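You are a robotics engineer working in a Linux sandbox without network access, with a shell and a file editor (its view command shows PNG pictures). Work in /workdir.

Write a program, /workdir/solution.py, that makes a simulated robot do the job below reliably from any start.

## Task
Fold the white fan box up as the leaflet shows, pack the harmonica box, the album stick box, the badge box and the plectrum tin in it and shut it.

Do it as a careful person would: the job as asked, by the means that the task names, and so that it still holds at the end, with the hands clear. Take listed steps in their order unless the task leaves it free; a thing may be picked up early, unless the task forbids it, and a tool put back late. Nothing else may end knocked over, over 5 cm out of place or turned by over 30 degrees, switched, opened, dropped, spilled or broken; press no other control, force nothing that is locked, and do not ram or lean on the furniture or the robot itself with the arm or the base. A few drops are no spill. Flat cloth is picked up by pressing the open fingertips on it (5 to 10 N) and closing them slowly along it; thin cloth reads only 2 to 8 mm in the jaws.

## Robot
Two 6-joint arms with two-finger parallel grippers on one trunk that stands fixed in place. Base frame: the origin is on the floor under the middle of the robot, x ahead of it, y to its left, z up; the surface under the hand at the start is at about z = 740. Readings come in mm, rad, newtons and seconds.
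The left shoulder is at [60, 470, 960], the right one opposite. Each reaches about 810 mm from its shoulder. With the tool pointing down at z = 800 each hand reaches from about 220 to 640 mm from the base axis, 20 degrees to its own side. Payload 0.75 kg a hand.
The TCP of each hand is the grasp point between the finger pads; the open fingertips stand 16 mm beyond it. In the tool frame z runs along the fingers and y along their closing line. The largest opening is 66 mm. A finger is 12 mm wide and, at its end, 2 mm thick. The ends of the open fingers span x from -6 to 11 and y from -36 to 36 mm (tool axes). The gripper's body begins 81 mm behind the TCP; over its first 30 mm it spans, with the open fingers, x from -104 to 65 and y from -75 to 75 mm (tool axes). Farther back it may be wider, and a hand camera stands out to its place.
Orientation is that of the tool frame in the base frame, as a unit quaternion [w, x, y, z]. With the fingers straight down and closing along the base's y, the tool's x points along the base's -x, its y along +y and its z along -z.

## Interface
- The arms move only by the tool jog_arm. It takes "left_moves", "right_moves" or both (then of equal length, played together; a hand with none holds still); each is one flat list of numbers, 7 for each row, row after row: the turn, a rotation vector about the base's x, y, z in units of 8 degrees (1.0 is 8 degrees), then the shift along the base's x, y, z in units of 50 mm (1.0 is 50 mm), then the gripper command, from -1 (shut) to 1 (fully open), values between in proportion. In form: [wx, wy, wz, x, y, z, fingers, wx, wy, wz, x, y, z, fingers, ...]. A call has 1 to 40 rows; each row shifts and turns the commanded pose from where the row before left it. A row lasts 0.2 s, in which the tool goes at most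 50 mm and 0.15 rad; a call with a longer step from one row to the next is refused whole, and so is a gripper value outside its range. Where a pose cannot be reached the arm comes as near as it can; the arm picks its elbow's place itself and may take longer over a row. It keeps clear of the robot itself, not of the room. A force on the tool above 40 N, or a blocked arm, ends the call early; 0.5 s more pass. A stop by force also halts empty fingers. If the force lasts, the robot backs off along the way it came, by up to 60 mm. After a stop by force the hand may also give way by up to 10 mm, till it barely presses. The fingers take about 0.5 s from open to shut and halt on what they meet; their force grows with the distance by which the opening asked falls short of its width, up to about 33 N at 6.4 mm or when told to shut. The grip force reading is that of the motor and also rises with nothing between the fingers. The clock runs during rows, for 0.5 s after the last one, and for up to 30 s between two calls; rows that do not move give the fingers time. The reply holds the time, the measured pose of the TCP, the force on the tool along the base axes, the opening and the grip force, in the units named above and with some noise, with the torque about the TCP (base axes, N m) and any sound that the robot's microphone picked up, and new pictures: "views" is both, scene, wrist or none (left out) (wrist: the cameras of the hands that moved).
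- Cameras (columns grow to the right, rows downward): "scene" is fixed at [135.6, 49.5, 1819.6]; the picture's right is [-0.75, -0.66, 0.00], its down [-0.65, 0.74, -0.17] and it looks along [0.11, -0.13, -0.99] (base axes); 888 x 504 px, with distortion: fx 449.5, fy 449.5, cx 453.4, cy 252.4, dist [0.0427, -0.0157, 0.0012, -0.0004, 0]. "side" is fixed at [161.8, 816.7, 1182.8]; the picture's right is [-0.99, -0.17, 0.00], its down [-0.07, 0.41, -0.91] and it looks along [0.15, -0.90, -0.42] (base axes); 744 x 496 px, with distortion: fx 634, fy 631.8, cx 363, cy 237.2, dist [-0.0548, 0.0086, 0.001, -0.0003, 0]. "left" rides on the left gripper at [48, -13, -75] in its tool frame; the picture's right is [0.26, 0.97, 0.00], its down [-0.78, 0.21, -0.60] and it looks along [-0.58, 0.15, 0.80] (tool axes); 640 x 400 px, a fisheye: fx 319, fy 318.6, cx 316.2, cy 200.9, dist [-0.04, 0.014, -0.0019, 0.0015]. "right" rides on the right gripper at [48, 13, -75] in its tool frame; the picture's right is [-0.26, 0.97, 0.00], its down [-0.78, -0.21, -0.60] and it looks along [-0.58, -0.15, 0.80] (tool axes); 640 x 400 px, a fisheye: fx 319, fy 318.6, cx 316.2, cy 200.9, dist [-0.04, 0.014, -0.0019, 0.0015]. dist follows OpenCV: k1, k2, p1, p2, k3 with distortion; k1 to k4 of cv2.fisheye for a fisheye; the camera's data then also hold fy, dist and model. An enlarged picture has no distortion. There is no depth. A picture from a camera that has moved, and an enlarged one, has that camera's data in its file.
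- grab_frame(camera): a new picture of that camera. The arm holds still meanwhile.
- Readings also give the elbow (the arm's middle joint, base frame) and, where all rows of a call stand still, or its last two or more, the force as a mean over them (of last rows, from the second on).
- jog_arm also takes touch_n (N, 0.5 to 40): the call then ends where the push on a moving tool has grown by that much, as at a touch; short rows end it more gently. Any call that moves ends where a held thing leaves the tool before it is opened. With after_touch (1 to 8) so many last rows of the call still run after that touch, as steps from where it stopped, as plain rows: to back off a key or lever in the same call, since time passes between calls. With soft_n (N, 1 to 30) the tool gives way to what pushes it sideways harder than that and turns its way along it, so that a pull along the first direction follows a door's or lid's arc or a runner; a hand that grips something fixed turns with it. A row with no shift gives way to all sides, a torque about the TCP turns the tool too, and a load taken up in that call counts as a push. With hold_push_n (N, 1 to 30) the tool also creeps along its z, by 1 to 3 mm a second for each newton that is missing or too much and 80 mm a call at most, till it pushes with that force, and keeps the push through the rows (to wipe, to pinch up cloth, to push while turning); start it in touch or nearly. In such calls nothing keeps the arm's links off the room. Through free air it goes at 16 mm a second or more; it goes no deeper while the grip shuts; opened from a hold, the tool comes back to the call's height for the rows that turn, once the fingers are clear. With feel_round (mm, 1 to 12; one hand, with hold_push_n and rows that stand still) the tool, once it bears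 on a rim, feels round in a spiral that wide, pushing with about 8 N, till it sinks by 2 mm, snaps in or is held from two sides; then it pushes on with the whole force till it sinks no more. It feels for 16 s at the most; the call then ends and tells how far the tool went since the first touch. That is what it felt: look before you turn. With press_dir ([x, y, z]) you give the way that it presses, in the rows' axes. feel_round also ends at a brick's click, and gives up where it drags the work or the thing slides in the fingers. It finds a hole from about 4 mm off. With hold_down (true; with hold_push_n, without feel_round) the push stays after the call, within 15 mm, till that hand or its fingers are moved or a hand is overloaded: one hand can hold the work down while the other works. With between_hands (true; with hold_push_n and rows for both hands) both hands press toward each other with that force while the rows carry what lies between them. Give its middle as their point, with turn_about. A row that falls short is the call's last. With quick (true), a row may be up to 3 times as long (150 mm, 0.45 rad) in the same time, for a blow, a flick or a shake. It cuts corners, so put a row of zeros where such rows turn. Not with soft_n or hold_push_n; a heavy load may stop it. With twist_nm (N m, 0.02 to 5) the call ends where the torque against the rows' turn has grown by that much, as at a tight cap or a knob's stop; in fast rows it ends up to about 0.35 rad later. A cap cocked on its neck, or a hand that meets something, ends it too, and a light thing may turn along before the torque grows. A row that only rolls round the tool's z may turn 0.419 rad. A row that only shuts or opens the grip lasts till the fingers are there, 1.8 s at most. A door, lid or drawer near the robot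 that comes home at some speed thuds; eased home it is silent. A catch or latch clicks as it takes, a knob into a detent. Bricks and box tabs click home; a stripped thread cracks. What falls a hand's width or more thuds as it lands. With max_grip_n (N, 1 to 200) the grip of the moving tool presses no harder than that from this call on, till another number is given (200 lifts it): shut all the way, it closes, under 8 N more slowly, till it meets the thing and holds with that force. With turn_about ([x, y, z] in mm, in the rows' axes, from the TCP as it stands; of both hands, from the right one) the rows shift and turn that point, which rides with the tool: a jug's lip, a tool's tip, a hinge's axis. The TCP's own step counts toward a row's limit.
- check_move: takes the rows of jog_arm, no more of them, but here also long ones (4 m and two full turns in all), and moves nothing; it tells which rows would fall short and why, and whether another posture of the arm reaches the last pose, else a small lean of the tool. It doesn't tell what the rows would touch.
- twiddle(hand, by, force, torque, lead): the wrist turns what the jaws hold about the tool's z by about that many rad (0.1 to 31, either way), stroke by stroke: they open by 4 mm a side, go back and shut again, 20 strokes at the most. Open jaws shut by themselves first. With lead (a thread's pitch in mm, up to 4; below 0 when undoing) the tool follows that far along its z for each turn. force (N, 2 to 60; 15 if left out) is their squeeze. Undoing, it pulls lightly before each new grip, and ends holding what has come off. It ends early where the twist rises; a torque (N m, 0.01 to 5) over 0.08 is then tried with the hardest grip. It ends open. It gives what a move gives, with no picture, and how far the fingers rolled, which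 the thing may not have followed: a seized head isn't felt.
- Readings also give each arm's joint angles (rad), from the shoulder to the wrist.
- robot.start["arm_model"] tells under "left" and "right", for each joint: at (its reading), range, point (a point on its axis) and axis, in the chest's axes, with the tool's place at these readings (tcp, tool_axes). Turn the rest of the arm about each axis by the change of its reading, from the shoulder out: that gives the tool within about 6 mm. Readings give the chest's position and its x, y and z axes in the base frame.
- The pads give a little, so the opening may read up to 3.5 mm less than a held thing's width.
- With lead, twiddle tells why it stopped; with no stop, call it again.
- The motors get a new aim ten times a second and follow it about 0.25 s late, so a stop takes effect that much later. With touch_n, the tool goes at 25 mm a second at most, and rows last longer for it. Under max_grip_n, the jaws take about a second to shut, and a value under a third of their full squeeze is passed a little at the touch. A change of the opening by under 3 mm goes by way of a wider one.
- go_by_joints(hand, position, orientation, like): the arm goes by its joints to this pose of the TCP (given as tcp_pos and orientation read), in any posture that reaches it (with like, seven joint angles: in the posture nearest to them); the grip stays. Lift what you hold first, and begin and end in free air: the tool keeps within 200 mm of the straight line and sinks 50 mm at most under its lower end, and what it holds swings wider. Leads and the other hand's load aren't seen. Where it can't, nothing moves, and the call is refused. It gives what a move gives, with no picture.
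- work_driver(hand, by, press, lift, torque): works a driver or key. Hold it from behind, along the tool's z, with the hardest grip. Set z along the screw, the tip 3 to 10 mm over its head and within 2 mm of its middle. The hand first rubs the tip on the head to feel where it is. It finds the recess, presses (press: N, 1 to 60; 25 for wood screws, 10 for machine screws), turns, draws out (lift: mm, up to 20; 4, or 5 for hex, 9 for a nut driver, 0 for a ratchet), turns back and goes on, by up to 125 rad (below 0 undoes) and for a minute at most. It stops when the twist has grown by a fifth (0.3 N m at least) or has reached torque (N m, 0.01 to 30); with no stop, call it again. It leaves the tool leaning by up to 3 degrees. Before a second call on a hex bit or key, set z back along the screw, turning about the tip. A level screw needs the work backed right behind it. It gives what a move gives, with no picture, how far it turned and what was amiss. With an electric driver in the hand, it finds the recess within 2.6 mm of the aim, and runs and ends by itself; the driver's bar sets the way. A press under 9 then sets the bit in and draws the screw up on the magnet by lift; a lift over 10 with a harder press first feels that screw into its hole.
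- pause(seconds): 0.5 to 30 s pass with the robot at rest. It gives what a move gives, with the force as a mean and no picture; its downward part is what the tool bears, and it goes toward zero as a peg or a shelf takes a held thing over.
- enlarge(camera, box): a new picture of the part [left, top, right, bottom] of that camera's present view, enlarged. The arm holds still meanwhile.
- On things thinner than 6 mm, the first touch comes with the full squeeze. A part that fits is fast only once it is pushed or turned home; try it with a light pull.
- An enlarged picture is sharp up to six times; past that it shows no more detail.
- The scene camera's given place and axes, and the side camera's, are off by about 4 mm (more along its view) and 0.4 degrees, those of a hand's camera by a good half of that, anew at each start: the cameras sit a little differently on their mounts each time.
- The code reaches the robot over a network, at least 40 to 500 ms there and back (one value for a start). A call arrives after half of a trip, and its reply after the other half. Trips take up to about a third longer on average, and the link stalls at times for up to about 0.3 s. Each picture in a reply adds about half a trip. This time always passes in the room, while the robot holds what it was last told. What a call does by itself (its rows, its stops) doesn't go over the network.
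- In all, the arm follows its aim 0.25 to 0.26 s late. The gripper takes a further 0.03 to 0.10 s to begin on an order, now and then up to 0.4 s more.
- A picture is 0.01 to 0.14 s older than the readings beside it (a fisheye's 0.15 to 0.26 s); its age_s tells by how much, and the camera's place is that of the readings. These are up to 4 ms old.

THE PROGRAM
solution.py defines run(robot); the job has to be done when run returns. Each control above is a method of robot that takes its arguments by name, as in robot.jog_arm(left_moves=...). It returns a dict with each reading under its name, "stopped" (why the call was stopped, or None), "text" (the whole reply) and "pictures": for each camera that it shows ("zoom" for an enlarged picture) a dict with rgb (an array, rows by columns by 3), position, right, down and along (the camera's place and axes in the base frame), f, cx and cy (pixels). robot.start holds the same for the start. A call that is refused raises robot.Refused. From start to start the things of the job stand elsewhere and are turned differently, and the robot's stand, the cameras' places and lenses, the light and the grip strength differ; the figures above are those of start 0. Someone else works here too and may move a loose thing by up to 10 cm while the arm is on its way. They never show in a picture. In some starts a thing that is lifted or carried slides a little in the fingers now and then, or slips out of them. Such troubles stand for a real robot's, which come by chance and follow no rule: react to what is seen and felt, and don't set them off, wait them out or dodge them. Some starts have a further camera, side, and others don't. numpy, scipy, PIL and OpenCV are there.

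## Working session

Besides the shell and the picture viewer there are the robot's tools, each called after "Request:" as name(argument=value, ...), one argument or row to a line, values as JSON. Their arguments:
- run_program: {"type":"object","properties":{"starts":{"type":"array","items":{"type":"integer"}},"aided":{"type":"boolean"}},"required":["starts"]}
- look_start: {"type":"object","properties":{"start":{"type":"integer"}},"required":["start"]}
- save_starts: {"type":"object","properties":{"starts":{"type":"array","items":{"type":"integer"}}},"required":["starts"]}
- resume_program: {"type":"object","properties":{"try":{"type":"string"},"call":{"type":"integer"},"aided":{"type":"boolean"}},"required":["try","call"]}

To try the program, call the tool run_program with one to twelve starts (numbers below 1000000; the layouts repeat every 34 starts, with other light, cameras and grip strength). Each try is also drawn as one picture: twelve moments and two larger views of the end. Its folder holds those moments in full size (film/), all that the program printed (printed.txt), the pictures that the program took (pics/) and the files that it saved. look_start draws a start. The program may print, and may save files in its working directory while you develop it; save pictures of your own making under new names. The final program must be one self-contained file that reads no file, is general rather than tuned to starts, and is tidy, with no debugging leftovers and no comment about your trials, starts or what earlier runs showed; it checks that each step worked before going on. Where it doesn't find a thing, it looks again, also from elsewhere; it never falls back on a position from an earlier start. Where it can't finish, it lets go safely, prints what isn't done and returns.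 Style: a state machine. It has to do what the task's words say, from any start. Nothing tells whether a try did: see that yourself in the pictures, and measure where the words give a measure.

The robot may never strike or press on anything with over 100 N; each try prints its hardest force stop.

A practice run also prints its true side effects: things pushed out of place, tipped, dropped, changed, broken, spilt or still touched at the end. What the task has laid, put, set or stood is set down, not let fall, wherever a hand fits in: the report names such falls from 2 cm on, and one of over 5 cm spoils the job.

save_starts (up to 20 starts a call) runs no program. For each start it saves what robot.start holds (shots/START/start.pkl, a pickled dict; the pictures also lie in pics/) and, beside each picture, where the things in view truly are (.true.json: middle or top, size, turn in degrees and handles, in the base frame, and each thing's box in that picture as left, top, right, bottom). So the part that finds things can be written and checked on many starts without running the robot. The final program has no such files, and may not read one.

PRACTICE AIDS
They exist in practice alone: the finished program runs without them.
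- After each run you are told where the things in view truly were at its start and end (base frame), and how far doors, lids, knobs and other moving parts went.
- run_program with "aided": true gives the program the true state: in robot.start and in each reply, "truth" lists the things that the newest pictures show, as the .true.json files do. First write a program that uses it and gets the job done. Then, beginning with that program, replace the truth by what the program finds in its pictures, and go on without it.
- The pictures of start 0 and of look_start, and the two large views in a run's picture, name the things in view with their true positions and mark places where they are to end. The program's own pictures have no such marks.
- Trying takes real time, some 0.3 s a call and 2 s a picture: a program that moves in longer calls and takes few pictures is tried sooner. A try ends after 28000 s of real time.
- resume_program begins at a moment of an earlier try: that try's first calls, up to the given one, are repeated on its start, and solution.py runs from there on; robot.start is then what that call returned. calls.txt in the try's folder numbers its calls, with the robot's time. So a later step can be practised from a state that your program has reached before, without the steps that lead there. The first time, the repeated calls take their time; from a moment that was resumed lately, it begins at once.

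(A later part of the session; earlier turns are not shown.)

Request:
run_program(
  starts=[109,110,105,115,116,117,119,121,123,125],
  aided=true,
)

```text
start 109: the program ran to its end; ended at 864 s after 476 calls; force stops 0; side effects: none; picture: runs/079_start109/film.png
truly, at the start (base frame, mm): white fan box middle [359.0, -27.0, 750.0], turned 0.0 degrees; harmonica box middle [221.0, 310.0, 760.0], turned -81.0 degrees; white fan box inside top [359.0, -26.0, 752.0], turned 0.0 degrees; album stick box middle [428.0, -358.0, 758.0], turned -93.0 degrees; badge box middle [247.0, -367.0, 758.0], turned 174.0 degrees; plectrum tin middle [479.0, 354.0, 758.0], turned -131.0 degrees; white fan box front wall middle [359.0, -125.0, 750.0], turned to -0.0 degrees (shut 90.0, open 0.0); white fan box wall top middle [358.0, -153.0, 750.0], turned to -0.0 degrees (shut 90.0, open 0.0); white fan box inner wall middle [358.0, -182.0, 750.0], turned to -0.0 degrees (shut 90.0, open 0.0); white fan box left front ear middle [244.0, -124.0, 750.0], turned to -0.0 degrees (shut 90.0, open 0.0); white fan box left back ear middle [245.0, 70.0, 750.0], turned to 0.0 degrees (shut 90.0, open 0.0); white fan box left side middle [244.0, -27.0, 750.0], turned to 0.0 degrees (shut 90.0, open 0.0); white fan box left lid wing middle [256.0, 165.0, 750.0], turned to 0.0 degrees (shut 90.0, open 0.0); white fan box right front ear middle [473.0, -125.0, 750.0], turned to -0.0 degrees (shut 90.0, open 0.0); white fan box back wall middle [359.0, 70.0, 750.0], turned to -0.0 degrees (shut 90.0, open 0.0); white fan box lid middle [360.0, 162.0, 750.0], turned to 0.0 degrees (shut 90.0, open 0.0)
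truly, at the end (base frame, mm): white fan box middle [396.0, -73.0, 750.0], turned 1.0 degrees; harmonica box middle [402.0, -26.0, 763.0], turned -179.0 degrees; white fan box inside top [396.0, -72.0, 752.0], turned 1.0 degrees; album stick box middle [386.0, -94.0, 761.0], turned -87.0 degrees; badge box middle [338.0, -84.0, 761.0], turned -178.0 degrees; plectrum tin middle [438.0, -80.0, 761.0], turned 74.0 degrees; white fan box left front ear middle [337.0, -143.0, 776.0], turned to 89.6 degrees (shut 90.0, open 0.0); white fan box left side middle [307.0, -75.0, 776.0], turned to 89.2 degrees (shut 90.0, open 0.0); white fan box left lid wing middle [311.0, -71.0, 782.0], turned to 89.9 degrees (shut 90.0, open 0.0); white fan box wall top middle [397.0, -142.0, 802.0], turned to 79.7 degrees (shut 90.0, open 0.0); white fan box front wall middle [397.0, -145.0, 776.0], turned to 89.5 degrees (shut 90.0, open 0.0); white fan box lid flap middle [397.0, -134.0, 781.0], turned to 87.4 degrees (shut 90.0, open 0.0); white fan box inner wall middle [397.0, -138.0, 778.0], turned to 99.4 degrees (shut 90.0, open 0.0); white fan box left back ear middle [334.0, -6.0, 776.0], turned to 89.7 degrees (shut 90.0, open 0.0); white fan box lid middle [396.0, -66.0, 802.0], turned to 92.3 degrees (shut 90.0, open 0.0); packing project board middle [344.0, 32.0, 744.0], turned -90.0 degrees
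truly, parts that move: white fan box front wall turns from 90 (shut) to 0 (open) degrees: -0 at the start, -0 to 99.5 on the way, 89.5 at the end; white fan box wall top turns from 90 (shut) to 0 (open) degrees: -0 at the start, -0 to 98.1 on the way, 79.7 at the end; white fan box inner wall turns from 90 (shut) to 0 (open) degrees: -0 at the start, -0.7 to 118.8 on the way, 99.4 at the end; white fan box left front ear turns from 90 (shut) to 0 (open) degrees: -0 at the start, -1.2 to 135.7 on the way, 89.6 at the end; white fan box left back ear turns from 90 (shut) to 0 (open) degrees: 0 at the start, -1.2 to 172 on the way, 89.7 at the end; white fan box left side turns from 90 (shut) to 0 (open) degrees: 0 at the start, 0 to 90.3 on the way, 89.2 at the end; white fan box left lid wing turns from 90 (shut) to 0 (open) degrees: 0 at the start, 0 to 172 on the way, 89.9 at the end; white fan box right front ear turns from 90 (shut) to 0 (open) degrees: -0 at the start, -0.6 to 143.1 on the way, 89.6 at the end
roll: the inner wall does not close on the front wall
roll: the inner wall does not go down past the ears
The box is folded, packed and shut.

start 110: the program ran to its end; ended at 1202 s after 566 calls; force stops 1, the hardest at 44 N; side effects: none; picture: runs/079_start110/film.png
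truly, at the start (base frame, mm): white fan box middle [512.0, -179.0, 750.0], turned 0.0 degrees; harmonica box middle [522.0, 289.0, 758.0], turned 171.0 degrees; white fan box inside top [512.0, -177.0, 752.0], turned 0.0 degrees; album stick box middle [380.0, -358.0, 758.0], turned -97.0 degrees; badge box middle [624.0, -425.0, 758.0], turned 52.0 degrees; plectrum tin middle [510.0, 194.0, 758.0], turned -61.0 degrees; white fan box left lid wing middle [408.0, 14.0, 750.0], turned to 0.0 degrees (shut 90.0, open 0.0); white fan box left back ear middle [397.0, -82.0, 750.0], turned to 0.0 degrees (shut 90.0, open 0.0); white fan box left side middle [397.0, -179.0, 750.0], turned to 0.0 degrees (shut 90.0, open 0.0); white fan box left front ear middle [397.0, -276.0, 750.0], turned to -0.0 degrees (shut 90.0, open 0.0); white fan box lid middle [512.0, 10.0, 750.0], turned to 0.0 degrees (shut 90.0, open 0.0); white fan box lid flap middle [512.0, 98.0, 750.0], turned to 0.0 degrees (shut 90.0, open 0.0); white fan box back wall middle [512.0, -82.0, 750.0], turned to -0.0 degrees (shut 90.0, open 0.0); white fan box front wall middle [512.0, -276.0, 750.0], turned to -0.0 degrees (shut 90.0, open 0.0); packing project board middle [497.0, -120.0, 744.0], turned -90.0 degrees; white fan box wall top middle [512.0, -305.0, 750.0], turned to -0.0 degrees (shut 90.0, open 0.0)
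truly, at the end (base frame, mm): white fan box middle [399.0, -99.0, 750.0], turned 1.0 degrees; harmonica box middle [401.0, -54.0, 763.0], turned -178.0 degrees; white fan box inside top [399.0, -97.0, 752.0], turned 1.0 degrees; album stick box middle [393.0, -111.0, 761.0], turned -87.0 degrees; badge box middle [343.0, -112.0, 761.0], turned 92.0 degrees; plectrum tin middle [452.0, -110.0, 761.0], turned -133.0 degrees; white fan box left side middle [310.0, -100.0, 776.0], turned to 89.3 degrees (shut 90.0, open 0.0); white fan box left lid wing middle [315.0, -96.0, 782.0], turned to 89.5 degrees (shut 90.0, open 0.0); white fan box left front ear middle [341.0, -168.0, 776.0], turned to 89.6 degrees (shut 90.0, open 0.0); white fan box wall top middle [401.0, -167.0, 802.0], turned to 77.9 degrees (shut 90.0, open 0.0); white fan box left back ear middle [337.0, -31.0, 776.0], turned to 89.8 degrees (shut 90.0, open 0.0); white fan box lid flap middle [400.0, -159.0, 780.0], turned to 87.2 degrees (shut 90.0, open 0.0); white fan box front wall middle [401.0, -170.0, 776.0], turned to 89.6 degrees (shut 90.0, open 0.0); white fan box inner wall middle [401.0, -163.0, 778.0], turned to 101.1 degrees (shut 90.0, open 0.0); white fan box lid middle [399.0, -91.0, 801.0], turned to 92.6 degrees (shut 90.0, open 0.0); white fan box back wall middle [398.0, -26.0, 776.0], turned to 87.6 degrees (shut 90.0, open 0.0)
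truly, parts that move: white fan box left lid wing turns from 90 (shut) to 0 (open) degrees: 0 at the start, 0 to 172 on the way, 89.5 at the end; white fan box left back ear turns from 90 (shut) to 0 (open) degrees: 0 at the start, -7.9 to 172 on the way, 89.8 at the end; white fan box left side turns from 90 (shut) to 0 (open) degrees: 0 at the start, 0 to 92 on the way, 89.3 at the end; white fan box left front ear turns from 90 (shut) to 0 (open) degrees: -0 at the start, -0 to 135.8 on the way, 89.6 at the end; white fan box lid turns from 90 (shut) to 0 (open) degrees: 0 at the start, -1.4 to 92.6 on the way, 92.6 at the end; white fan box lid flap turns from 90 (shut) to 0 (open) degrees: 0 at the start, 0 to 123 on the way, 87.2 at the end; white fan box back wall turns from 90 (shut) to 0 (open) degrees: -0 at the start, -0.2 to 90.6 on the way, 87.6 at the end; white fan box front wall turns from 90 (shut) to 0 (open) degrees: -0 at the start, -0 to 98.8 on the way, 89.6 at the end
roll: the inner wall does not close on the front wall
roll: stopped in row 14 (right hand): the force on the tool passed its limit at 44 N (the readings are from after the stop); the commanded pose is now the measured one
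roll: the inner wall does not close on the front wall
roll: the inner wall does not close on the front wall
The box is folded, packed and shut.

start 105: the program ran to its end; ended at 936 s after 432 calls; force stops 0; side effects: none; picture: runs/079_start105/film.png
truly, at the start (base frame, mm): white fan box middle [462.0, -179.0, 750.0], turned 0.0 degrees; harmonica box middle [549.0, 282.0, 760.0], turned 93.0 degrees; white fan box inside top [462.0, -177.0, 752.0], turned 0.0 degrees; album stick box middle [495.0, -468.0, 758.0], turned -122.0 degrees; badge box middle [610.0, -429.0, 758.0], turned 149.0 degrees; plectrum tin middle [396.0, 250.0, 758.0], turned 97.0 degrees; white fan box wall top middle [462.0, -305.0, 750.0], turned to 0.0 degrees (shut 90.0, open 0.0); white fan box inner wall middle [462.0, -333.0, 750.0], turned to 0.0 degrees (shut 90.0, open 0.0); white fan box front wall middle [462.0, -276.0, 750.0], turned to -0.0 degrees (shut 90.0, open 0.0); white fan box left front ear middle [347.0, -276.0, 750.0], turned to -0.0 degrees (shut 90.0, open 0.0); white fan box left side middle [347.0, -179.0, 750.0], turned to -0.0 degrees (shut 90.0, open 0.0); white fan box left lid wing middle [358.0, 14.0, 750.0], turned to 0.0 degrees (shut 90.0, open 0.0); white fan box right front ear middle [576.0, -276.0, 750.0], turned to -0.0 degrees (shut 90.0, open 0.0); white fan box left back ear middle [347.0, -82.0, 750.0], turned to 0.0 degrees (shut 90.0, open 0.0); packing project board middle [447.0, -120.0, 744.0], turned -90.0 degrees; white fan box right side middle [577.0, -179.0, 750.0], turned to -0.0 degrees (shut 90.0, open 0.0)
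truly, at the end (base frame, mm): white fan box middle [411.0, -91.0, 750.0], turned 0.0 degrees; harmonica box middle [413.0, -46.0, 763.0], turned 0.0 degrees; white fan box inside top [411.0, -90.0, 752.0], turned 0.0 degrees; album stick box middle [401.0, -112.0, 761.0], turned -88.0 degrees; badge box middle [352.0, -104.0, 761.0], turned 92.0 degrees; plectrum tin middle [453.0, -102.0, 761.0], turned 154.0 degrees; white fan box left side middle [321.0, -91.0, 776.0], turned to 89.3 degrees (shut 90.0, open 0.0); white fan box left front ear middle [351.0, -160.0, 776.0], turned to 89.6 degrees (shut 90.0, open 0.0); white fan box left lid wing middle [326.0, -87.0, 782.0], turned to 89.5 degrees (shut 90.0, open 0.0); white fan box wall top middle [411.0, -160.0, 802.0], turned to 86.8 degrees (shut 90.0, open 0.0); white fan box front wall middle [411.0, -163.0, 776.0], turned to 89.4 degrees (shut 90.0, open 0.0); white fan box lid flap middle [411.0, -152.0, 780.0], turned to 87.0 degrees (shut 90.0, open 0.0); white fan box inner wall middle [411.0, -156.0, 777.0], turned to 92.4 degrees (shut 90.0, open 0.0); white fan box left back ear middle [350.0, -23.0, 776.0], turned to 89.6 degrees (shut 90.0, open 0.0); white fan box lid middle [411.0, -84.0, 801.0], turned to 92.7 degrees (shut 90.0, open 0.0); white fan box back wall middle [410.0, -19.0, 776.0], turned to 87.6 degrees (shut 90.0, open 0.0)
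truly, parts that move: white fan box wall top turns from 90 (shut) to 0 (open) degrees: 0 at the start, 0 to 97.8 on the way, 86.8 at the end; white fan box inner wall turns from 90 (shut) to 0 (open) degrees: 0 at the start, -0.3 to 108.1 on the way, 92.4 at the end; white fan box front wall turns from 90 (shut) to 0 (open) degrees: -0 at the start, -0 to 99.5 on the way, 89.4 at the end; white fan box left front ear turns from 90 (shut) to 0 (open) degrees: -0 at the start, -1 to 135.3 on the way, 89.6 at the end; white fan box left side turns from 90 (shut) to 0 (open) degrees: -0 at the start, -0 to 90.3 on the way, 89.3 at the end; white fan box left lid wing turns from 90 (shut) to 0 (open) degrees: 0 at the start, 0 to 172 on the way, 89.5 at the end; white fan box right front ear turns from 90 (shut) to 0 (open) degrees: -0 at the start, -0.5 to 135.2 on the way, 89.6 at the end; white fan box left back ear turns from 90 (shut) to 0 (open) degrees: 0 at the start, -1 to 172 on the way, 89.6 at the end
The box is folded, packed and shut.

start 115: the program ran to its end; ended at 805 s after 438 calls; force stops 0; side effects: none; picture: runs/079_start115/film.png
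truly, at the start (base frame, mm): white fan box middle [462.0, -29.0, 750.0], turned 0.0 degrees; harmonica box middle [492.0, 347.0, 760.0], turned 39.0 degrees; white fan box inside top [462.0, -27.0, 752.0], turned 0.0 degrees; album stick box middle [362.0, -380.0, 755.0], turned -3.0 degrees; badge box middle [488.0, -351.0, 758.0], turned 129.0 degrees; plectrum tin middle [309.0, 256.0, 758.0], turned -173.0 degrees; white fan box left lid wing middle [358.0, 164.0, 750.0], turned to 0.0 degrees (shut 90.0, open 0.0); white fan box lid middle [462.0, 161.0, 750.0], turned to 0.0 degrees (shut 90.0, open 0.0); white fan box left front ear middle [347.0, -126.0, 750.0], turned to -0.0 degrees (shut 90.0, open 0.0); white fan box inner wall middle [462.0, -183.0, 750.0], turned to 0.0 degrees (shut 90.0, open 0.0); white fan box wall top middle [462.0, -155.0, 750.0], turned to -0.0 degrees (shut 90.0, open 0.0); white fan box left back ear middle [348.0, 68.0, 750.0], turned to 0.0 degrees (shut 90.0, open 0.0); white fan box lid flap middle [462.0, 248.0, 750.0], turned to 0.0 degrees (shut 90.0, open 0.0); white fan box front wall middle [462.0, -126.0, 750.0], turned to -0.0 degrees (shut 90.0, open 0.0); white fan box back wall middle [462.0, 69.0, 750.0], turned to -0.0 degrees (shut 90.0, open 0.0); white fan box left side middle [347.0, -29.0, 750.0], turned to 0.0 degrees (shut 90.0, open 0.0)
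truly, at the end (base frame, mm): white fan box middle [415.0, -78.0, 750.0], turned 2.0 degrees; harmonica box middle [419.0, -29.0, 763.0], turned 2.0 degrees; white fan box inside top [414.0, -76.0, 752.0], turned 2.0 degrees; album stick box middle [406.0, -90.0, 761.0], turned 92.0 degrees; badge box middle [357.0, -89.0, 761.0], turned -177.0 degrees; plectrum tin middle [458.0, -86.0, 761.0], turned -115.0 degrees; white fan box left side middle [325.0, -80.0, 776.0], turned to 89.3 degrees (shut 90.0, open 0.0); white fan box left front ear middle [356.0, -148.0, 776.0], turned to 89.6 degrees (shut 90.0, open 0.0); white fan box left lid wing middle [330.0, -76.0, 782.0], turned to 89.7 degrees (shut 90.0, open 0.0); white fan box wall top middle [416.0, -147.0, 802.0], turned to 81.3 degrees (shut 90.0, open 0.0); white fan box front wall middle [416.0, -150.0, 776.0], turned to 89.5 degrees (shut 90.0, open 0.0); white fan box lid flap middle [416.0, -138.0, 780.0], turned to 87.3 degrees (shut 90.0, open 0.0); white fan box inner wall middle [416.0, -143.0, 777.0], turned to 97.8 degrees (shut 90.0, open 0.0); white fan box left back ear middle [352.0, -11.0, 776.0], turned to 89.7 degrees (shut 90.0, open 0.0); white fan box lid middle [414.0, -71.0, 801.0], turned to 92.5 degrees (shut 90.0, open 0.0); white fan box back wall middle [413.0, -5.0, 776.0], turned to 87.6 degrees (shut 90.0, open 0.0)
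truly, parts that move: white fan box left lid wing turns from 90 (shut) to 0 (open) degrees: 0 at the start, 0 to 172 on the way, 89.7 at the end; white fan box lid turns from 90 (shut) to 0 (open) degrees: 0 at the start, -1.1 to 92.5 on the way, 92.5 at the end; white fan box left front ear turns from 90 (shut) to 0 (open) degrees: -0 at the start, -0.8 to 138.8 on the way, 89.6 at the end; white fan box inner wall turns from 90 (shut) to 0 (open) degrees: 0 at the start, -0.5 to 108.2 on the way, 97.8 at the end; white fan box wall top turns from 90 (shut) to 0 (open) degrees: -0 at the start, -0 to 98.3 on the way, 81.3 at the end; white fan box left back ear turns from 90 (shut) to 0 (open) degrees: 0 at the start, -0.8 to 172 on the way, 89.7 at the end; white fan box lid flap turns from 90 (shut) to 0 (open) degrees: 0 at the start, 0 to 124.3 on the way, 87.3 at the end; white fan box front wall turns from 90 (shut) to 0 (open) degrees: -0 at the start, -0 to 99.4 on the way, 89.5 at the end
pack: the album stick box is not squarely between the fingers
The box is folded, packed and shut.

start 116: the program ran to its end; ended at 747 s after 383 calls; force stops 0; side effects: none; picture: runs/079_start116/film.png
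truly, at the start (base frame, mm): white fan box middle [452.0, -115.0, 750.0], turned -1.0 degrees; harmonica box middle [366.0, 323.0, 760.0], turned 140.0 degrees; white fan box inside top [452.0, -114.0, 752.0], turned -1.0 degrees; album stick box middle [444.0, -456.0, 758.0], turned -142.0 degrees; badge box middle [353.0, -380.0, 758.0], turned -143.0 degrees; plectrum tin middle [462.0, 313.0, 758.0], turned 94.0 degrees; white fan box inner wall middle [450.0, -270.0, 750.0], turned to -0.0 degrees (shut 90.0, open 0.0); white fan box wall top middle [451.0, -242.0, 750.0], turned to -0.0 degrees (shut 90.0, open 0.0); white fan box front wall middle [451.0, -213.0, 750.0], turned to -0.0 degrees (shut 90.0, open 0.0); white fan box right front ear middle [566.0, -214.0, 750.0], turned to -0.0 degrees (shut 90.0, open 0.0); white fan box left front ear middle [337.0, -212.0, 750.0], turned to -0.0 degrees (shut 90.0, open 0.0); white fan box right side middle [567.0, -117.0, 750.0], turned to 0.0 degrees (shut 90.0, open 0.0); white fan box left side middle [338.0, -114.0, 750.0], turned to 0.0 degrees (shut 90.0, open 0.0); packing project board middle [438.0, -57.0, 744.0], turned -91.0 degrees; white fan box left lid wing middle [351.0, 78.0, 750.0], turned to 0.0 degrees (shut 90.0, open 0.0); white patch plug middle [579.0, -511.0, 747.0], turned 109.0 degrees
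truly, at the end (base frame, mm): white fan box middle [410.0, -95.0, 750.0], turned -2.0 degrees; harmonica box middle [415.0, -50.0, 763.0], turned 178.0 degrees; white fan box inside top [411.0, -93.0, 752.0], turned -2.0 degrees; album stick box middle [401.0, -114.0, 761.0], turned -91.0 degrees; badge box middle [353.0, -107.0, 761.0], turned -180.0 degrees; plectrum tin middle [466.0, -115.0, 761.0], turned 154.0 degrees; white fan box left front ear middle [349.0, -161.0, 776.0], turned to 89.6 degrees (shut 90.0, open 0.0); white fan box left side middle [321.0, -92.0, 776.0], turned to 89.3 degrees (shut 90.0, open 0.0); white fan box left lid wing middle [326.0, -88.0, 782.0], turned to 89.4 degrees (shut 90.0, open 0.0); white fan box wall top middle [409.0, -163.0, 802.0], turned to 86.8 degrees (shut 90.0, open 0.0); white fan box front wall middle [408.0, -166.0, 776.0], turned to 89.4 degrees (shut 90.0, open 0.0); white fan box lid flap middle [409.0, -155.0, 779.0], turned to 86.8 degrees (shut 90.0, open 0.0); white fan box inner wall middle [409.0, -159.0, 777.0], turned to 92.4 degrees (shut 90.0, open 0.0); white fan box left back ear middle [352.0, -24.0, 776.0], turned to 89.6 degrees (shut 90.0, open 0.0); white fan box lid middle [411.0, -87.0, 801.0], turned to 92.9 degrees (shut 90.0, open 0.0); white fan box back wall middle [413.0, -22.0, 776.0], turned to 87.6 degrees (shut 90.0, open 0.0)
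truly, parts that move: white fan box inner wall turns from 90 (shut) to 0 (open) degrees: -0 at the start, -0.5 to 107.8 on the way, 92.4 at the end; white fan box wall top turns from 90 (shut) to 0 (open) degrees: -0 at the start, -0 to 98.2 on the way, 86.8 at the end; white fan box front wall turns from 90 (shut) to 0 (open) degrees: -0 at the start, -0 to 98.4 on the way, 89.4 at the end; white fan box right front ear turns from 90 (shut) to 0 (open) degrees: -0 at the start, -0.2 to 135.6 on the way, 89.6 at the end; white fan box left front ear turns from 90 (shut) to 0 (open) degrees: -0 at the start, -0.7 to 135.3 on the way, 89.6 at the end; white fan box right side turns from 90 (shut) to 0 (open) degrees: 0 at the start, 0 to 90.5 on the way, 89.3 at the end; white fan box left side turns from 90 (shut) to 0 (open) degrees: 0 at the start, 0 to 90.3 on the way, 89.3 at the end; white fan box left lid wing turns from 90 (shut) to 0 (open) degrees: 0 at the start, 0 to 172 on the way, 89.4 at the end
The box is folded, packed and shut.

start 117: the program ran to its end; ended at 845 s after 425 calls; force stops 0; side effects: none; picture: runs/079_start117/film.png
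truly, at the start (base frame, mm): white fan box middle [404.0, -12.0, 750.0], turned 0.0 degrees; harmonica box middle [501.0, 370.0, 760.0], turned 167.0 degrees; white fan box inside top [404.0, -10.0, 752.0], turned 0.0 degrees; album stick box middle [244.0, -244.0, 758.0], turned -103.0 degrees; badge box middle [383.0, -252.0, 758.0], turned 143.0 degrees; plectrum tin middle [315.0, 319.0, 758.0], turned 5.0 degrees; white fan box left front ear middle [289.0, -108.0, 750.0], turned to -0.0 degrees (shut 90.0, open 0.0); white fan box left side middle [289.0, -11.0, 750.0], turned to 0.0 degrees (shut 90.0, open 0.0); white fan box front wall middle [403.0, -109.0, 750.0], turned to -0.0 degrees (shut 90.0, open 0.0); white fan box wall top middle [403.0, -138.0, 750.0], turned to -0.0 degrees (shut 90.0, open 0.0); white fan box left back ear middle [290.0, 86.0, 750.0], turned to 0.0 degrees (shut 90.0, open 0.0); white fan box left lid wing middle [302.0, 181.0, 750.0], turned to 0.0 degrees (shut 90.0, open 0.0); white fan box inner wall middle [403.0, -166.0, 750.0], turned to -0.0 degrees (shut 90.0, open 0.0); packing project board middle [389.0, 47.0, 744.0], turned -90.0 degrees; white fan box back wall middle [405.0, 86.0, 750.0], turned to -0.0 degrees (shut 90.0, open 0.0); white fan box lid middle [405.0, 178.0, 750.0], turned to 0.0 degrees (shut 90.0, open 0.0)
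truly, at the end (base frame, mm): white fan box middle [406.0, -76.0, 750.0], turned 2.0 degrees; harmonica box middle [411.0, -29.0, 763.0], turned -178.0 degrees; white fan box inside top [406.0, -74.0, 752.0], turned 2.0 degrees; album stick box middle [396.0, -83.0, 761.0], turned -87.0 degrees; badge box middle [349.0, -91.0, 761.0], turned -177.0 degrees; plectrum tin middle [462.0, -92.0, 761.0], turned 112.0 degrees; white fan box left front ear middle [348.0, -146.0, 776.0], turned to 89.6 degrees (shut 90.0, open 0.0); white fan box left side middle [317.0, -78.0, 776.0], turned to 89.3 degrees (shut 90.0, open 0.0); white fan box left lid wing middle [321.0, -74.0, 782.0], turned to 89.5 degrees (shut 90.0, open 0.0); white fan box wall top middle [408.0, -144.0, 802.0], turned to 81.9 degrees (shut 90.0, open 0.0); white fan box front wall middle [408.0, -147.0, 776.0], turned to 89.5 degrees (shut 90.0, open 0.0); white fan box lid flap middle [408.0, -136.0, 779.0], turned to 86.9 degrees (shut 90.0, open 0.0); white fan box inner wall middle [408.0, -140.0, 777.0], turned to 97.2 degrees (shut 90.0, open 0.0); white fan box left back ear middle [343.0, -9.0, 776.0], turned to 89.7 degrees (shut 90.0, open 0.0); white fan box lid middle [406.0, -69.0, 801.0], turned to 92.9 degrees (shut 90.0, open 0.0); packing project board middle [389.0, 47.0, 744.0], turned -90.0 degrees
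truly, parts that move: white fan box left front ear turns from 90 (shut) to 0 (open) degrees: -0 at the start, -0.8 to 134.6 on the way, 89.6 at the end; white fan box left side turns from 90 (shut) to 0 (open) degrees: 0 at the start, 0 to 89.9 on the way, 89.3 at the end; white fan box front wall turns from 90 (shut) to 0 (open) degrees: -0 at the start, -0 to 98.1 on the way, 89.5 at the end; white fan box wall top turns from 90 (shut) to 0 (open) degrees: -0 at the start, -0 to 97.4 on the way, 81.9 at the end; white fan box left back ear turns from 90 (shut) to 0 (open) degrees: 0 at the start, -0.8 to 172 on the way, 89.7 at the end; white fan box left lid wing turns from 90 (shut) to 0 (open) degrees: 0 at the start, 0 to 172 on the way, 89.5 at the end; white fan box inner wall turns from 90 (shut) to 0 (open) degrees: -0 at the start, -0.6 to 108.8 on the way, 97.2 at the end; white fan box back wall turns from 90 (shut) to 0 (open) degrees: -0 at the start, -0.4 to 90.6 on the way, 86.8 at the end
clear: the badge box is not squarely between the fingers
The box is folded, packed and shut.

start 119: the program ran to its end; ended at 975 s after 468 calls; force stops 0; side effects: none; picture: runs/079_start119/film.png
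truly, at the start (base frame, mm): white fan box middle [412.0, -29.0, 750.0], turned 0.0 degrees; harmonica box middle [530.0, 324.0, 760.0], turned 35.0 degrees; white fan box inside top [412.0, -27.0, 752.0], turned 0.0 degrees; album stick box middle [305.0, -240.0, 758.0], turned -167.0 degrees; badge box middle [343.0, -362.0, 758.0], turned -151.0 degrees; plectrum tin middle [290.0, 321.0, 758.0], turned 70.0 degrees; white fan box lid middle [412.0, 161.0, 750.0], turned to 0.0 degrees (shut 90.0, open 0.0); white fan box left lid wing middle [308.0, 164.0, 750.0], turned to 0.0 degrees (shut 90.0, open 0.0); white fan box lid flap middle [412.0, 248.0, 750.0], turned to 0.0 degrees (shut 90.0, open 0.0); white fan box back wall middle [412.0, 69.0, 750.0], turned to -0.0 degrees (shut 90.0, open 0.0); white fan box left back ear middle [298.0, 68.0, 750.0], turned to 0.0 degrees (shut 90.0, open 0.0); white fan box right lid wing middle [516.0, 164.0, 750.0], turned to 0.0 degrees (shut 90.0, open 0.0); packing project board middle [397.0, 30.0, 744.0], turned -90.0 degrees; white fan box right back ear middle [526.0, 68.0, 750.0], turned to 0.0 degrees (shut 90.0, open 0.0); white fan box left front ear middle [297.0, -126.0, 750.0], turned to -0.0 degrees (shut 90.0, open 0.0); white fan box left side middle [297.0, -29.0, 750.0], turned to 0.0 degrees (shut 90.0, open 0.0)
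truly, at the end (base frame, mm): white fan box middle [412.0, -75.0, 750.0], turned 2.0 degrees; harmonica box middle [413.0, -30.0, 763.0], turned 2.0 degrees; white fan box inside top [412.0, -73.0, 752.0], turned 2.0 degrees; album stick box middle [403.0, -90.0, 761.0], turned -88.0 degrees; badge box middle [352.0, -95.0, 761.0], turned -85.0 degrees; plectrum tin middle [458.0, -84.0, 761.0], turned -46.0 degrees; white fan box left lid wing middle [327.0, -75.0, 794.0], turned to 89.9 degrees (shut 90.0, open 0.0); white fan box left side middle [322.0, -78.0, 776.0], turned to 88.9 degrees (shut 90.0, open 0.0); white fan box left front ear middle [354.0, -145.0, 777.0], turned to 89.6 degrees (shut 90.0, open 0.0); white fan box wall top middle [414.0, -143.0, 802.0], turned to 85.6 degrees (shut 90.0, open 0.0); white fan box lid flap middle [414.0, -134.0, 802.0], turned to 92.6 degrees (shut 90.0, open 0.0); white fan box front wall middle [414.0, -147.0, 776.0], turned to 89.4 degrees (shut 90.0, open 0.0); white fan box inner wall middle [414.0, -140.0, 777.0], turned to 93.6 degrees (shut 90.0, open 0.0); white fan box left back ear middle [349.0, -8.0, 777.0], turned to 89.4 degrees (shut 90.0, open 0.0); white fan box lid middle [412.0, -66.0, 812.0], turned to 83.8 degrees (shut 90.0, open 0.0); packing project board middle [396.0, 30.0, 744.0], turned -90.0 degrees
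truly, parts that move: white fan box lid turns from 90 (shut) to 0 (open) degrees: 0 at the start, -1.2 to 84.9 on the way, 83.8 at the end; white fan box left lid wing turns from 90 (shut) to 0 (open) degrees: 0 at the start, 0 to 172 on the way, 89.9 at the end; white fan box lid flap turns from 90 (shut) to 0 (open) degrees: 0 at the start, 0 to 124.5 on the way, 92.6 at the end; white fan box back wall turns from 90 (shut) to 0 (open) degrees: -0 at the start, -0.3 to 90.6 on the way, 86.7 at the end; white fan box left back ear turns from 90 (shut) to 0 (open) degrees: 0 at the start, -0.9 to 172 on the way, 89.4 at the end; white fan box right lid wing turns from 90 (shut) to 0 (open) degrees: 0 at the start, 0 to 172 on the way, 93.2 at the end; white fan box right back ear turns from 90 (shut) to 0 (open) degrees: 0 at the start, -0.1 to 172 on the way, 89.3 at the end; white fan box left front ear turns from 90 (shut) to 0 (open) degrees: -0 at the start, -0.9 to 137.5 on the way, 89.6 at the end
shut: the lid does not go down flush
shut: the lid does not go down flush
shut: the lid does not go down flush
shut: the lid does not go down flush
shut: the lid does not go down flush
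Not done: the box is packed but not shut.

start 121: the program ran to its end; ended at 1040 s after 516 calls; force stops 0; side effects: none; picture: runs/079_start121/film.png
truly, at the start (base frame, mm): white fan box middle [412.0, -179.0, 750.0], turned 0.0 degrees; harmonica box middle [440.0, 289.0, 758.0], turned -168.0 degrees; white fan box inside top [412.0, -177.0, 752.0], turned 0.0 degrees; album stick box middle [427.0, -463.0, 758.0], turned -46.0 degrees; badge box middle [292.0, -457.0, 758.0], turned -58.0 degrees; plectrum tin middle [311.0, 231.0, 758.0], turned 96.0 degrees; white fan box left lid wing middle [308.0, 14.0, 750.0], turned to 0.0 degrees (shut 90.0, open 0.0); white fan box wall top middle [412.0, -305.0, 750.0], turned to -0.0 degrees (shut 90.0, open 0.0); white fan box inner wall middle [412.0, -333.0, 750.0], turned to -0.0 degrees (shut 90.0, open 0.0); white fan box front wall middle [412.0, -276.0, 750.0], turned to -0.0 degrees (shut 90.0, open 0.0); white fan box lid flap middle [412.0, 98.0, 750.0], turned to 0.0 degrees (shut 90.0, open 0.0); white fan box lid middle [412.0, 10.0, 750.0], turned to 0.0 degrees (shut 90.0, open 0.0); white fan box left front ear middle [297.0, -276.0, 750.0], turned to -0.0 degrees (shut 90.0, open 0.0); white fan box left back ear middle [297.0, -82.0, 750.0], turned to 0.0 degrees (shut 90.0, open 0.0); white fan box back wall middle [412.0, -82.0, 750.0], turned to -0.0 degrees (shut 90.0, open 0.0); white fan box right front ear middle [526.0, -276.0, 750.0], turned to -0.0 degrees (shut 90.0, open 0.0)
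truly, at the end (base frame, mm): white fan box middle [403.0, -91.0, 750.0], turned 1.0 degrees; harmonica box middle [408.0, -43.0, 763.0], turned -178.0 degrees; white fan box inside top [403.0, -90.0, 752.0], turned 1.0 degrees; album stick box middle [394.0, -110.0, 761.0], turned 93.0 degrees; badge box middle [346.0, -104.0, 761.0], turned -86.0 degrees; plectrum tin middle [451.0, -104.0, 761.0], turned -163.0 degrees; white fan box left side middle [314.0, -93.0, 776.0], turned to 89.3 degrees (shut 90.0, open 0.0); white fan box left front ear middle [344.0, -161.0, 776.0], turned to 89.6 degrees (shut 90.0, open 0.0); white fan box left lid wing middle [318.0, -89.0, 782.0], turned to 89.4 degrees (shut 90.0, open 0.0); white fan box wall top middle [404.0, -160.0, 802.0], turned to 83.5 degrees (shut 90.0, open 0.0); white fan box front wall middle [404.0, -163.0, 776.0], turned to 89.5 degrees (shut 90.0, open 0.0); white fan box lid flap middle [404.0, -152.0, 780.0], turned to 86.9 degrees (shut 90.0, open 0.0); white fan box inner wall middle [404.0, -156.0, 777.0], turned to 95.6 degrees (shut 90.0, open 0.0); white fan box left back ear middle [341.0, -24.0, 776.0], turned to 89.5 degrees (shut 90.0, open 0.0); white fan box lid middle [403.0, -84.0, 801.0], turned to 92.8 degrees (shut 90.0, open 0.0); packing project board middle [396.0, -120.0, 744.0], turned -90.0 degrees
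truly, parts that move: white fan box left lid wing turns from 90 (shut) to 0 (open) degrees: 0 at the start, 0 to 172 on the way, 89.4 at the end; white fan box wall top turns from 90 (shut) to 0 (open) degrees: -0 at the start, -0 to 97.2 on the way, 83.5 at the end; white fan box inner wall turns from 90 (shut) to 0 (open) degrees: -0 at the start, -0.4 to 109.3 on the way, 95.6 at the end; white fan box front wall turns from 90 (shut) to 0 (open) degrees: -0 at the start, -0 to 96.4 on the way, 89.5 at the end; white fan box lid flap turns from 90 (shut) to 0 (open) degrees: 0 at the start, 0 to 118.7 on the way, 86.9 at the end; white fan box lid turns from 90 (shut) to 0 (open) degrees: 0 at the start, -1.2 to 92.8 on the way, 92.8 at the end; white fan box left front ear turns from 90 (shut) to 0 (open) degrees: -0 at the start, -0.8 to 131.7 on the way, 89.6 at the end; white fan box left back ear turns from 90 (shut) to 0 (open) degrees: 0 at the start, -0.8 to 172 on the way, 89.5 at the end
clear: stopped in row 14 (left hand): the held thing left the tool; the commanded pose is now the measured one
clear: stopped in row 12 (left hand): the held thing left the tool; the commanded pose is now the measured one
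lock: the tabs have not clicked into their slots
The box is folded, packed and shut.

start 123: the program ran to its end; ended at 964 s after 460 calls; force stops 0; side effects: none; picture: runs/079_start123/film.png
truly, at the start (base frame, mm): white fan box middle [357.0, -28.0, 750.0], turned 1.0 degrees; harmonica box middle [319.0, 362.0, 760.0], turned 78.0 degrees; white fan box inside top [357.0, -26.0, 752.0], turned 1.0 degrees; album stick box middle [313.0, -282.0, 758.0], turned 146.0 degrees; badge box middle [396.0, -375.0, 756.0], turned 165.0 degrees; plectrum tin middle [401.0, 426.0, 758.0], turned 108.0 degrees; white fan box lid middle [355.0, 162.0, 750.0], turned to 0.0 degrees (shut 90.0, open 0.0); white fan box left lid wing middle [251.0, 163.0, 750.0], turned to 0.0 degrees (shut 90.0, open 0.0); white fan box back wall middle [356.0, 70.0, 750.0], turned to -0.0 degrees (shut 90.0, open 0.0); white fan box wall top middle [359.0, -154.0, 750.0], turned to -0.0 degrees (shut 90.0, open 0.0); white fan box front wall middle [358.0, -125.0, 750.0], turned to -0.0 degrees (shut 90.0, open 0.0); white fan box inner wall middle [359.0, -182.0, 750.0], turned to 0.0 degrees (shut 90.0, open 0.0); white fan box lid flap middle [354.0, 249.0, 750.0], turned to 0.0 degrees (shut 90.0, open 0.0); white fan box left back ear middle [241.0, 68.0, 750.0], turned to 0.0 degrees (shut 90.0, open 0.0); white fan box left front ear middle [244.0, -127.0, 750.0], turned to -0.0 degrees (shut 90.0, open 0.0); packing project board middle [341.0, 31.0, 744.0], turned -89.0 degrees
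truly, at the end (base frame, mm): white fan box middle [407.0, -72.0, 750.0], turned 0.0 degrees; harmonica box middle [411.0, -27.0, 763.0], turned 0.0 degrees; white fan box inside top [407.0, -71.0, 752.0], turned 0.0 degrees; album stick box middle [397.0, -93.0, 761.0], turned -89.0 degrees; badge box middle [348.0, -84.0, 761.0], turned -179.0 degrees; plectrum tin middle [454.0, -87.0, 761.0], turned -170.0 degrees; white fan box left front ear middle [346.0, -140.0, 776.0], turned to 89.6 degrees (shut 90.0, open 0.0); white fan box left side middle [317.0, -72.0, 776.0], turned to 89.3 degrees (shut 90.0, open 0.0); white fan box left lid wing middle [322.0, -68.0, 781.0], turned to 89.9 degrees (shut 90.0, open 0.0); white fan box wall top middle [406.0, -141.0, 802.0], turned to 82.9 degrees (shut 90.0, open 0.0); white fan box front wall middle [406.0, -144.0, 776.0], turned to 89.5 degrees (shut 90.0, open 0.0); white fan box inner wall middle [406.0, -137.0, 777.0], turned to 96.2 degrees (shut 90.0, open 0.0); white fan box lid flap middle [406.0, -133.0, 778.0], turned to 87.5 degrees (shut 90.0, open 0.0); packing project board middle [341.0, 31.0, 744.0], turned -89.0 degrees; white fan box left back ear middle [346.0, -3.0, 776.0], turned to 89.5 degrees (shut 90.0, open 0.0); white fan box lid middle [407.0, -66.0, 801.0], turned to 92.4 degrees (shut 90.0, open 0.0)
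truly, parts that move: white fan box lid turns from 90 (shut) to 0 (open) degrees: 0 at the start, -1 to 92.4 on the way, 92.4 at the end; white fan box left lid wing turns from 90 (shut) to 0 (open) degrees: 0 at the start, 0 to 172 on the way, 89.9 at the end; white fan box back wall turns from 90 (shut) to 0 (open) degrees: -0 at the start, -0.2 to 90.6 on the way, 88.3 at the end; white fan box wall top turns from 90 (shut) to 0 (open) degrees: -0 at the start, -0 to 98.5 on the way, 82.9 at the end; white fan box front wall turns from 90 (shut) to 0 (open) degrees: -0 at the start, -0 to 100.1 on the way, 89.5 at the end; white fan box inner wall turns from 90 (shut) to 0 (open) degrees: 0 at the start, -0.5 to 109.2 on the way, 96.2 at the end; white fan box lid flap turns from 90 (shut) to 0 (open) degrees: 0 at the start, 0 to 121.2 on the way, 87.5 at the end; white fan box left back ear turns from 90 (shut) to 0 (open) degrees: 0 at the start, -0.8 to 172 on the way, 89.5 at the end
pack: the album stick box is not squarely between the fingers
The box is folded, packed and shut.

start 125: the program ran to its end; ended at 878 s after 467 calls; force stops 0; side effects: none; picture: runs/079_start125/film.png
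truly, at the start (base frame, mm): white fan box middle [462.0, -179.0, 750.0], turned 0.0 degrees; harmonica box middle [470.0, 288.0, 758.0], turned -5.0 degrees; white fan box inside top [462.0, -177.0, 752.0], turned 0.0 degrees; album stick box middle [329.0, -416.0, 758.0], turned -64.0 degrees; badge box middle [547.0, -461.0, 758.0], turned 28.0 degrees; plectrum tin middle [308.0, 112.0, 758.0], turned 107.0 degrees; white fan box left lid wing middle [358.0, 14.0, 750.0], turned to 0.0 degrees (shut 90.0, open 0.0); white fan box left back ear middle [347.0, -82.0, 750.0], turned to 0.0 degrees (shut 90.0, open 0.0); white fan box lid middle [462.0, 10.0, 750.0], turned to 0.0 degrees (shut 90.0, open 0.0); white fan box back wall middle [462.0, -82.0, 750.0], turned to -0.0 degrees (shut 90.0, open 0.0); white fan box lid flap middle [462.0, 98.0, 750.0], turned to 0.0 degrees (shut 90.0, open 0.0); packing project board middle [447.0, -120.0, 744.0], turned -90.0 degrees; white fan box left side middle [347.0, -179.0, 750.0], turned to -0.0 degrees (shut 90.0, open 0.0); white fan box right lid wing middle [566.0, 14.0, 750.0], turned to 0.0 degrees (shut 90.0, open 0.0); white fan box right back ear middle [576.0, -82.0, 750.0], turned to 0.0 degrees (shut 90.0, open 0.0); white fan box left front ear middle [347.0, -276.0, 750.0], turned to -0.0 degrees (shut 90.0, open 0.0)
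truly, at the end (base frame, mm): white fan box middle [391.0, -100.0, 750.0], turned 0.0 degrees; harmonica box middle [400.0, -54.0, 763.0], turned 1.0 degrees; white fan box inside top [391.0, -98.0, 752.0], turned 0.0 degrees; album stick box middle [384.0, -117.0, 761.0], turned 93.0 degrees; badge box middle [334.0, -114.0, 761.0], turned 93.0 degrees; plectrum tin middle [437.0, -110.0, 761.0], turned 36.0 degrees; white fan box left side middle [303.0, -101.0, 776.0], turned to 91.4 degrees (shut 90.0, open 0.0); white fan box left lid wing middle [307.0, -97.0, 782.0], turned to 89.7 degrees (shut 90.0, open 0.0); white fan box left front ear middle [333.0, -169.0, 775.0], turned to 89.6 degrees (shut 90.0, open 0.0); white fan box wall top middle [392.0, -168.0, 802.0], turned to 84.0 degrees (shut 90.0, open 0.0); white fan box lid flap middle [392.0, -160.0, 781.0], turned to 87.4 degrees (shut 90.0, open 0.0); white fan box front wall middle [392.0, -172.0, 776.0], turned to 89.5 degrees (shut 90.0, open 0.0); white fan box inner wall middle [392.0, -165.0, 777.0], turned to 95.1 degrees (shut 90.0, open 0.0); white fan box left back ear middle [331.0, -32.0, 775.0], turned to 89.6 degrees (shut 90.0, open 0.0); white fan box lid middle [391.0, -93.0, 802.0], turned to 92.2 degrees (shut 90.0, open 0.0); white fan box back wall middle [391.0, -27.0, 776.0], turned to 87.5 degrees (shut 90.0, open 0.0)
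truly, parts that move: white fan box left lid wing turns from 90 (shut) to 0 (open) degrees: 0 at the start, 0 to 172 on the way, 89.7 at the end; white fan box left back ear turns from 90 (shut) to 0 (open) degrees: 0 at the start, -1.3 to 172 on the way, 89.6 at the end; white fan box lid turns from 90 (shut) to 0 (open) degrees: 0 at the start, -1.1 to 92.2 on the way, 92.2 at the end; white fan box back wall turns from 90 (shut) to 0 (open) degrees: -0 at the start, -0.2 to 90.6 on the way, 87.5 at the end; white fan box lid flap turns from 90 (shut) to 0 (open) degrees: 0 at the start, 0 to 120.1 on the way, 87.4 at the end; white fan box left side turns from 90 (shut) to 0 (open) degrees: -0 at the start, -0 to 91.6 on the way, 91.4 at the end; white fan box right lid wing turns from 90 (shut) to 0 (open) degrees: 0 at the start, 0 to 172 on the way, 93.4 at the end; white fan box right back ear turns from 90 (shut) to 0 (open) degrees: 0 at the start, -0.7 to 172 on the way, 89.4 at the end
pack: the harmonica box does not come down where it should
The box is folded, packed and shut.
```

```bash
cd /workdir; for s in 109 110 105 115 116 117 119 121 123 125; do echo "-- $s"; grep WHERE runs/079_start$s/log.txt | grep -v "displaced [ab]" | cut -c9-200; awk '/WHERE displaced p/{f=1} f&&/=== pack/{n++} END{print "   packs after", n}' runs/079_start$s/log.txt; done
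```

```text
-- 109
packed h [ 7. 48.] tw -0 a [ -8. -11.] tw 0 b [-54. -12.] tw 1 p [ 53. -20.] tw 0 box [393.7 -74.8]
displaced p h [ 7. 48.] tw -0 a [-10. -19.] tw -2 b [-61. -11.] tw -2 p [ 58. -19.] tw 0 box [393.5 -75.1]
packed h [ 7. 48.] tw -0 a [-10. -19.] tw -2 b [-58.  -9.] tw -1 p [41. -6.] tw 0 box [396.8 -72.7]
   packs after 3
-- 110
packed h [ 1. 46.] tw -0 a [-11. -14.] tw 0 b [-55. -11.] tw 1 p [ 44. -17.] tw 0 box [405.2 -98.2]
displaced p h [ 1. 47.] tw -0 a [ -9. -21.] tw -2 b [-59. -12.] tw -1 p [ 61. -15.] tw 0 box [405.6 -98.5]
packed h [ 1. 47.] tw -0 a [ -9. -10.] tw -2 b [-58. -10.] tw -1 p [51. -9.] tw 0 box [408.6 -95.9]
   packs after 4
-- 105
packed h [ 3. 45.] tw 0 a [ -8. -14.] tw 0 b [-54. -11.] tw 0 p [ 54. -15.] tw 0 box [403.5 -98. ]
displaced p h [ 5. 46.] tw 0 a [ -8. -18.] tw -2 b [-61. -13.] tw -3 p [ 57. -20.] tw 0 box [402.1 -98.9]
packed h [ 3. 46.] tw 0 a [ -9. -19.] tw -2 b [-58. -11.] tw -2 p [42. -8.] tw 0 box [408.2 -95. ]
   packs after 4
-- 115
packed h [ 6. 50.] tw -1 a [ -9. -13.] tw 1 b [-56.  -8.] tw 0 p [48. -5.] tw 0 box [407.3 -81. ]
displaced p h [ 6. 50.] tw -1 a [-11. -20.] tw -1 b [-61. -12.] tw -3 p [ 62. -21.] tw 0 box [407.2 -81.2]
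packed h [ 6. 50.] tw -1 a [ -9. -10.] tw -1 b [-57.  -8.] tw -1 p [43. -7.] tw 0 box [414.5 -74.8]
   packs after 5
-- 116
packed h [ 4. 45.] tw 1 a [ -7. -14.] tw 1 b [-54. -11.] tw 0 p [ 52. -19.] tw 0 box [404.5 -97.1]
displaced p h [ 4. 46.] tw 1 a [ -8. -19.] tw -1 b [-60. -17.] tw -2 p [ 56. -17.] tw 0 box [404.2 -98. ]
packed h [ 3. 46.] tw 1 a [ -9. -19.] tw -1 b [-57. -13.] tw -2 p [ 56. -17.] tw 0 box [411.8 -90.4]
   packs after 3
-- 117
packed h [ 7. 48.] tw -0 a [ -9. -13.] tw 1 b [-55. -13.] tw 1 p [ 48. -13.] tw 0 box [401.8 -78.5]
displaced p h [10. 49.] tw 0 a [ -6. -21.] tw -1 b [-59. -14.] tw -2 p [ 56. -15.] tw 0 box [398.4 -79.7]
packed h [ 6. 48.] tw 0 a [-10.  -6.] tw -1 b [-57. -12.] tw -1 p [ 56. -15.] tw 0 box [401.2 -76.8]
   packs after 3
-- 119
packed h [ 3. 43.] tw -1 a [ -7. -13.] tw 1 b [-51. -10.] tw 0 p [ 49. -13.] tw 0 box [405.4 -79.5]
displaced p h [ 7. 45.] tw -0 a [ -5. -19.] tw -1 b [-51. -12.] tw -0 p [ 59. -21.] tw 0 box [401.6 -81.1]
packed h [ 3. 44.] tw 0 a [ -9. -13.] tw -1 b [-51. -12.] tw -0 p [46. -9.] tw 0 box [402.3 -77.6]
   packs after 3
-- 121
packed h [ 6. 49.] tw -0 a [ -9. -14.] tw 1 b [-54. -11.] tw -0 p [ 46. -18.] tw 0 box [403.2 -96.3]
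displaced p h [ 6. 49.] tw -0 a [ -9. -19.] tw -1 b [-60. -12.] tw -3 p [ 61. -16.] tw 0 box [403.3 -96.1]
packed h [ 6. 49.] tw -0 a [ -9. -18.] tw -1 b [-58. -11.] tw -2 p [ 46. -12.] tw 0 box [405.4 -94.8]
   packs after 3
-- 123
packed h [ 4. 46.] tw 0 a [ -7. -13.] tw 1 b [-53. -12.] tw -1 p [ 52. -15.] tw 0 box [393.4 -79.3]
displaced p h [ 4. 47.] tw 0 a [ -9. -19.] tw -2 b [-62. -14.] tw -4 p [ 59. -20.] tw 0 box [392.5 -79.8]
packed h [ 3. 47.] tw 0 a [ -9. -19.] tw -2 b [-58. -10.] tw -2 p [ 47. -12.] tw 0 box [403.  -71.4]
   packs after 4
-- 125
packed h [ 8. 45.] tw 0 a [ -7. -12.] tw 1 b [-54.  -9.] tw 1 p [ 51. -16.] tw 0 box [397.3 -97.1]
displaced p h [ 8. 45.] tw 0 a [ -8. -17.] tw -2 b [-61. -16.] tw -3 p [ 57. -18.] tw 0 box [397.2 -97.4]
packed h [ 8. 45.] tw 0 a [ -8. -17.] tw -2 b [-58. -13.] tw -2 p [44. -9.] tw 0 box [397.3 -97.3]
   packs after 3
```

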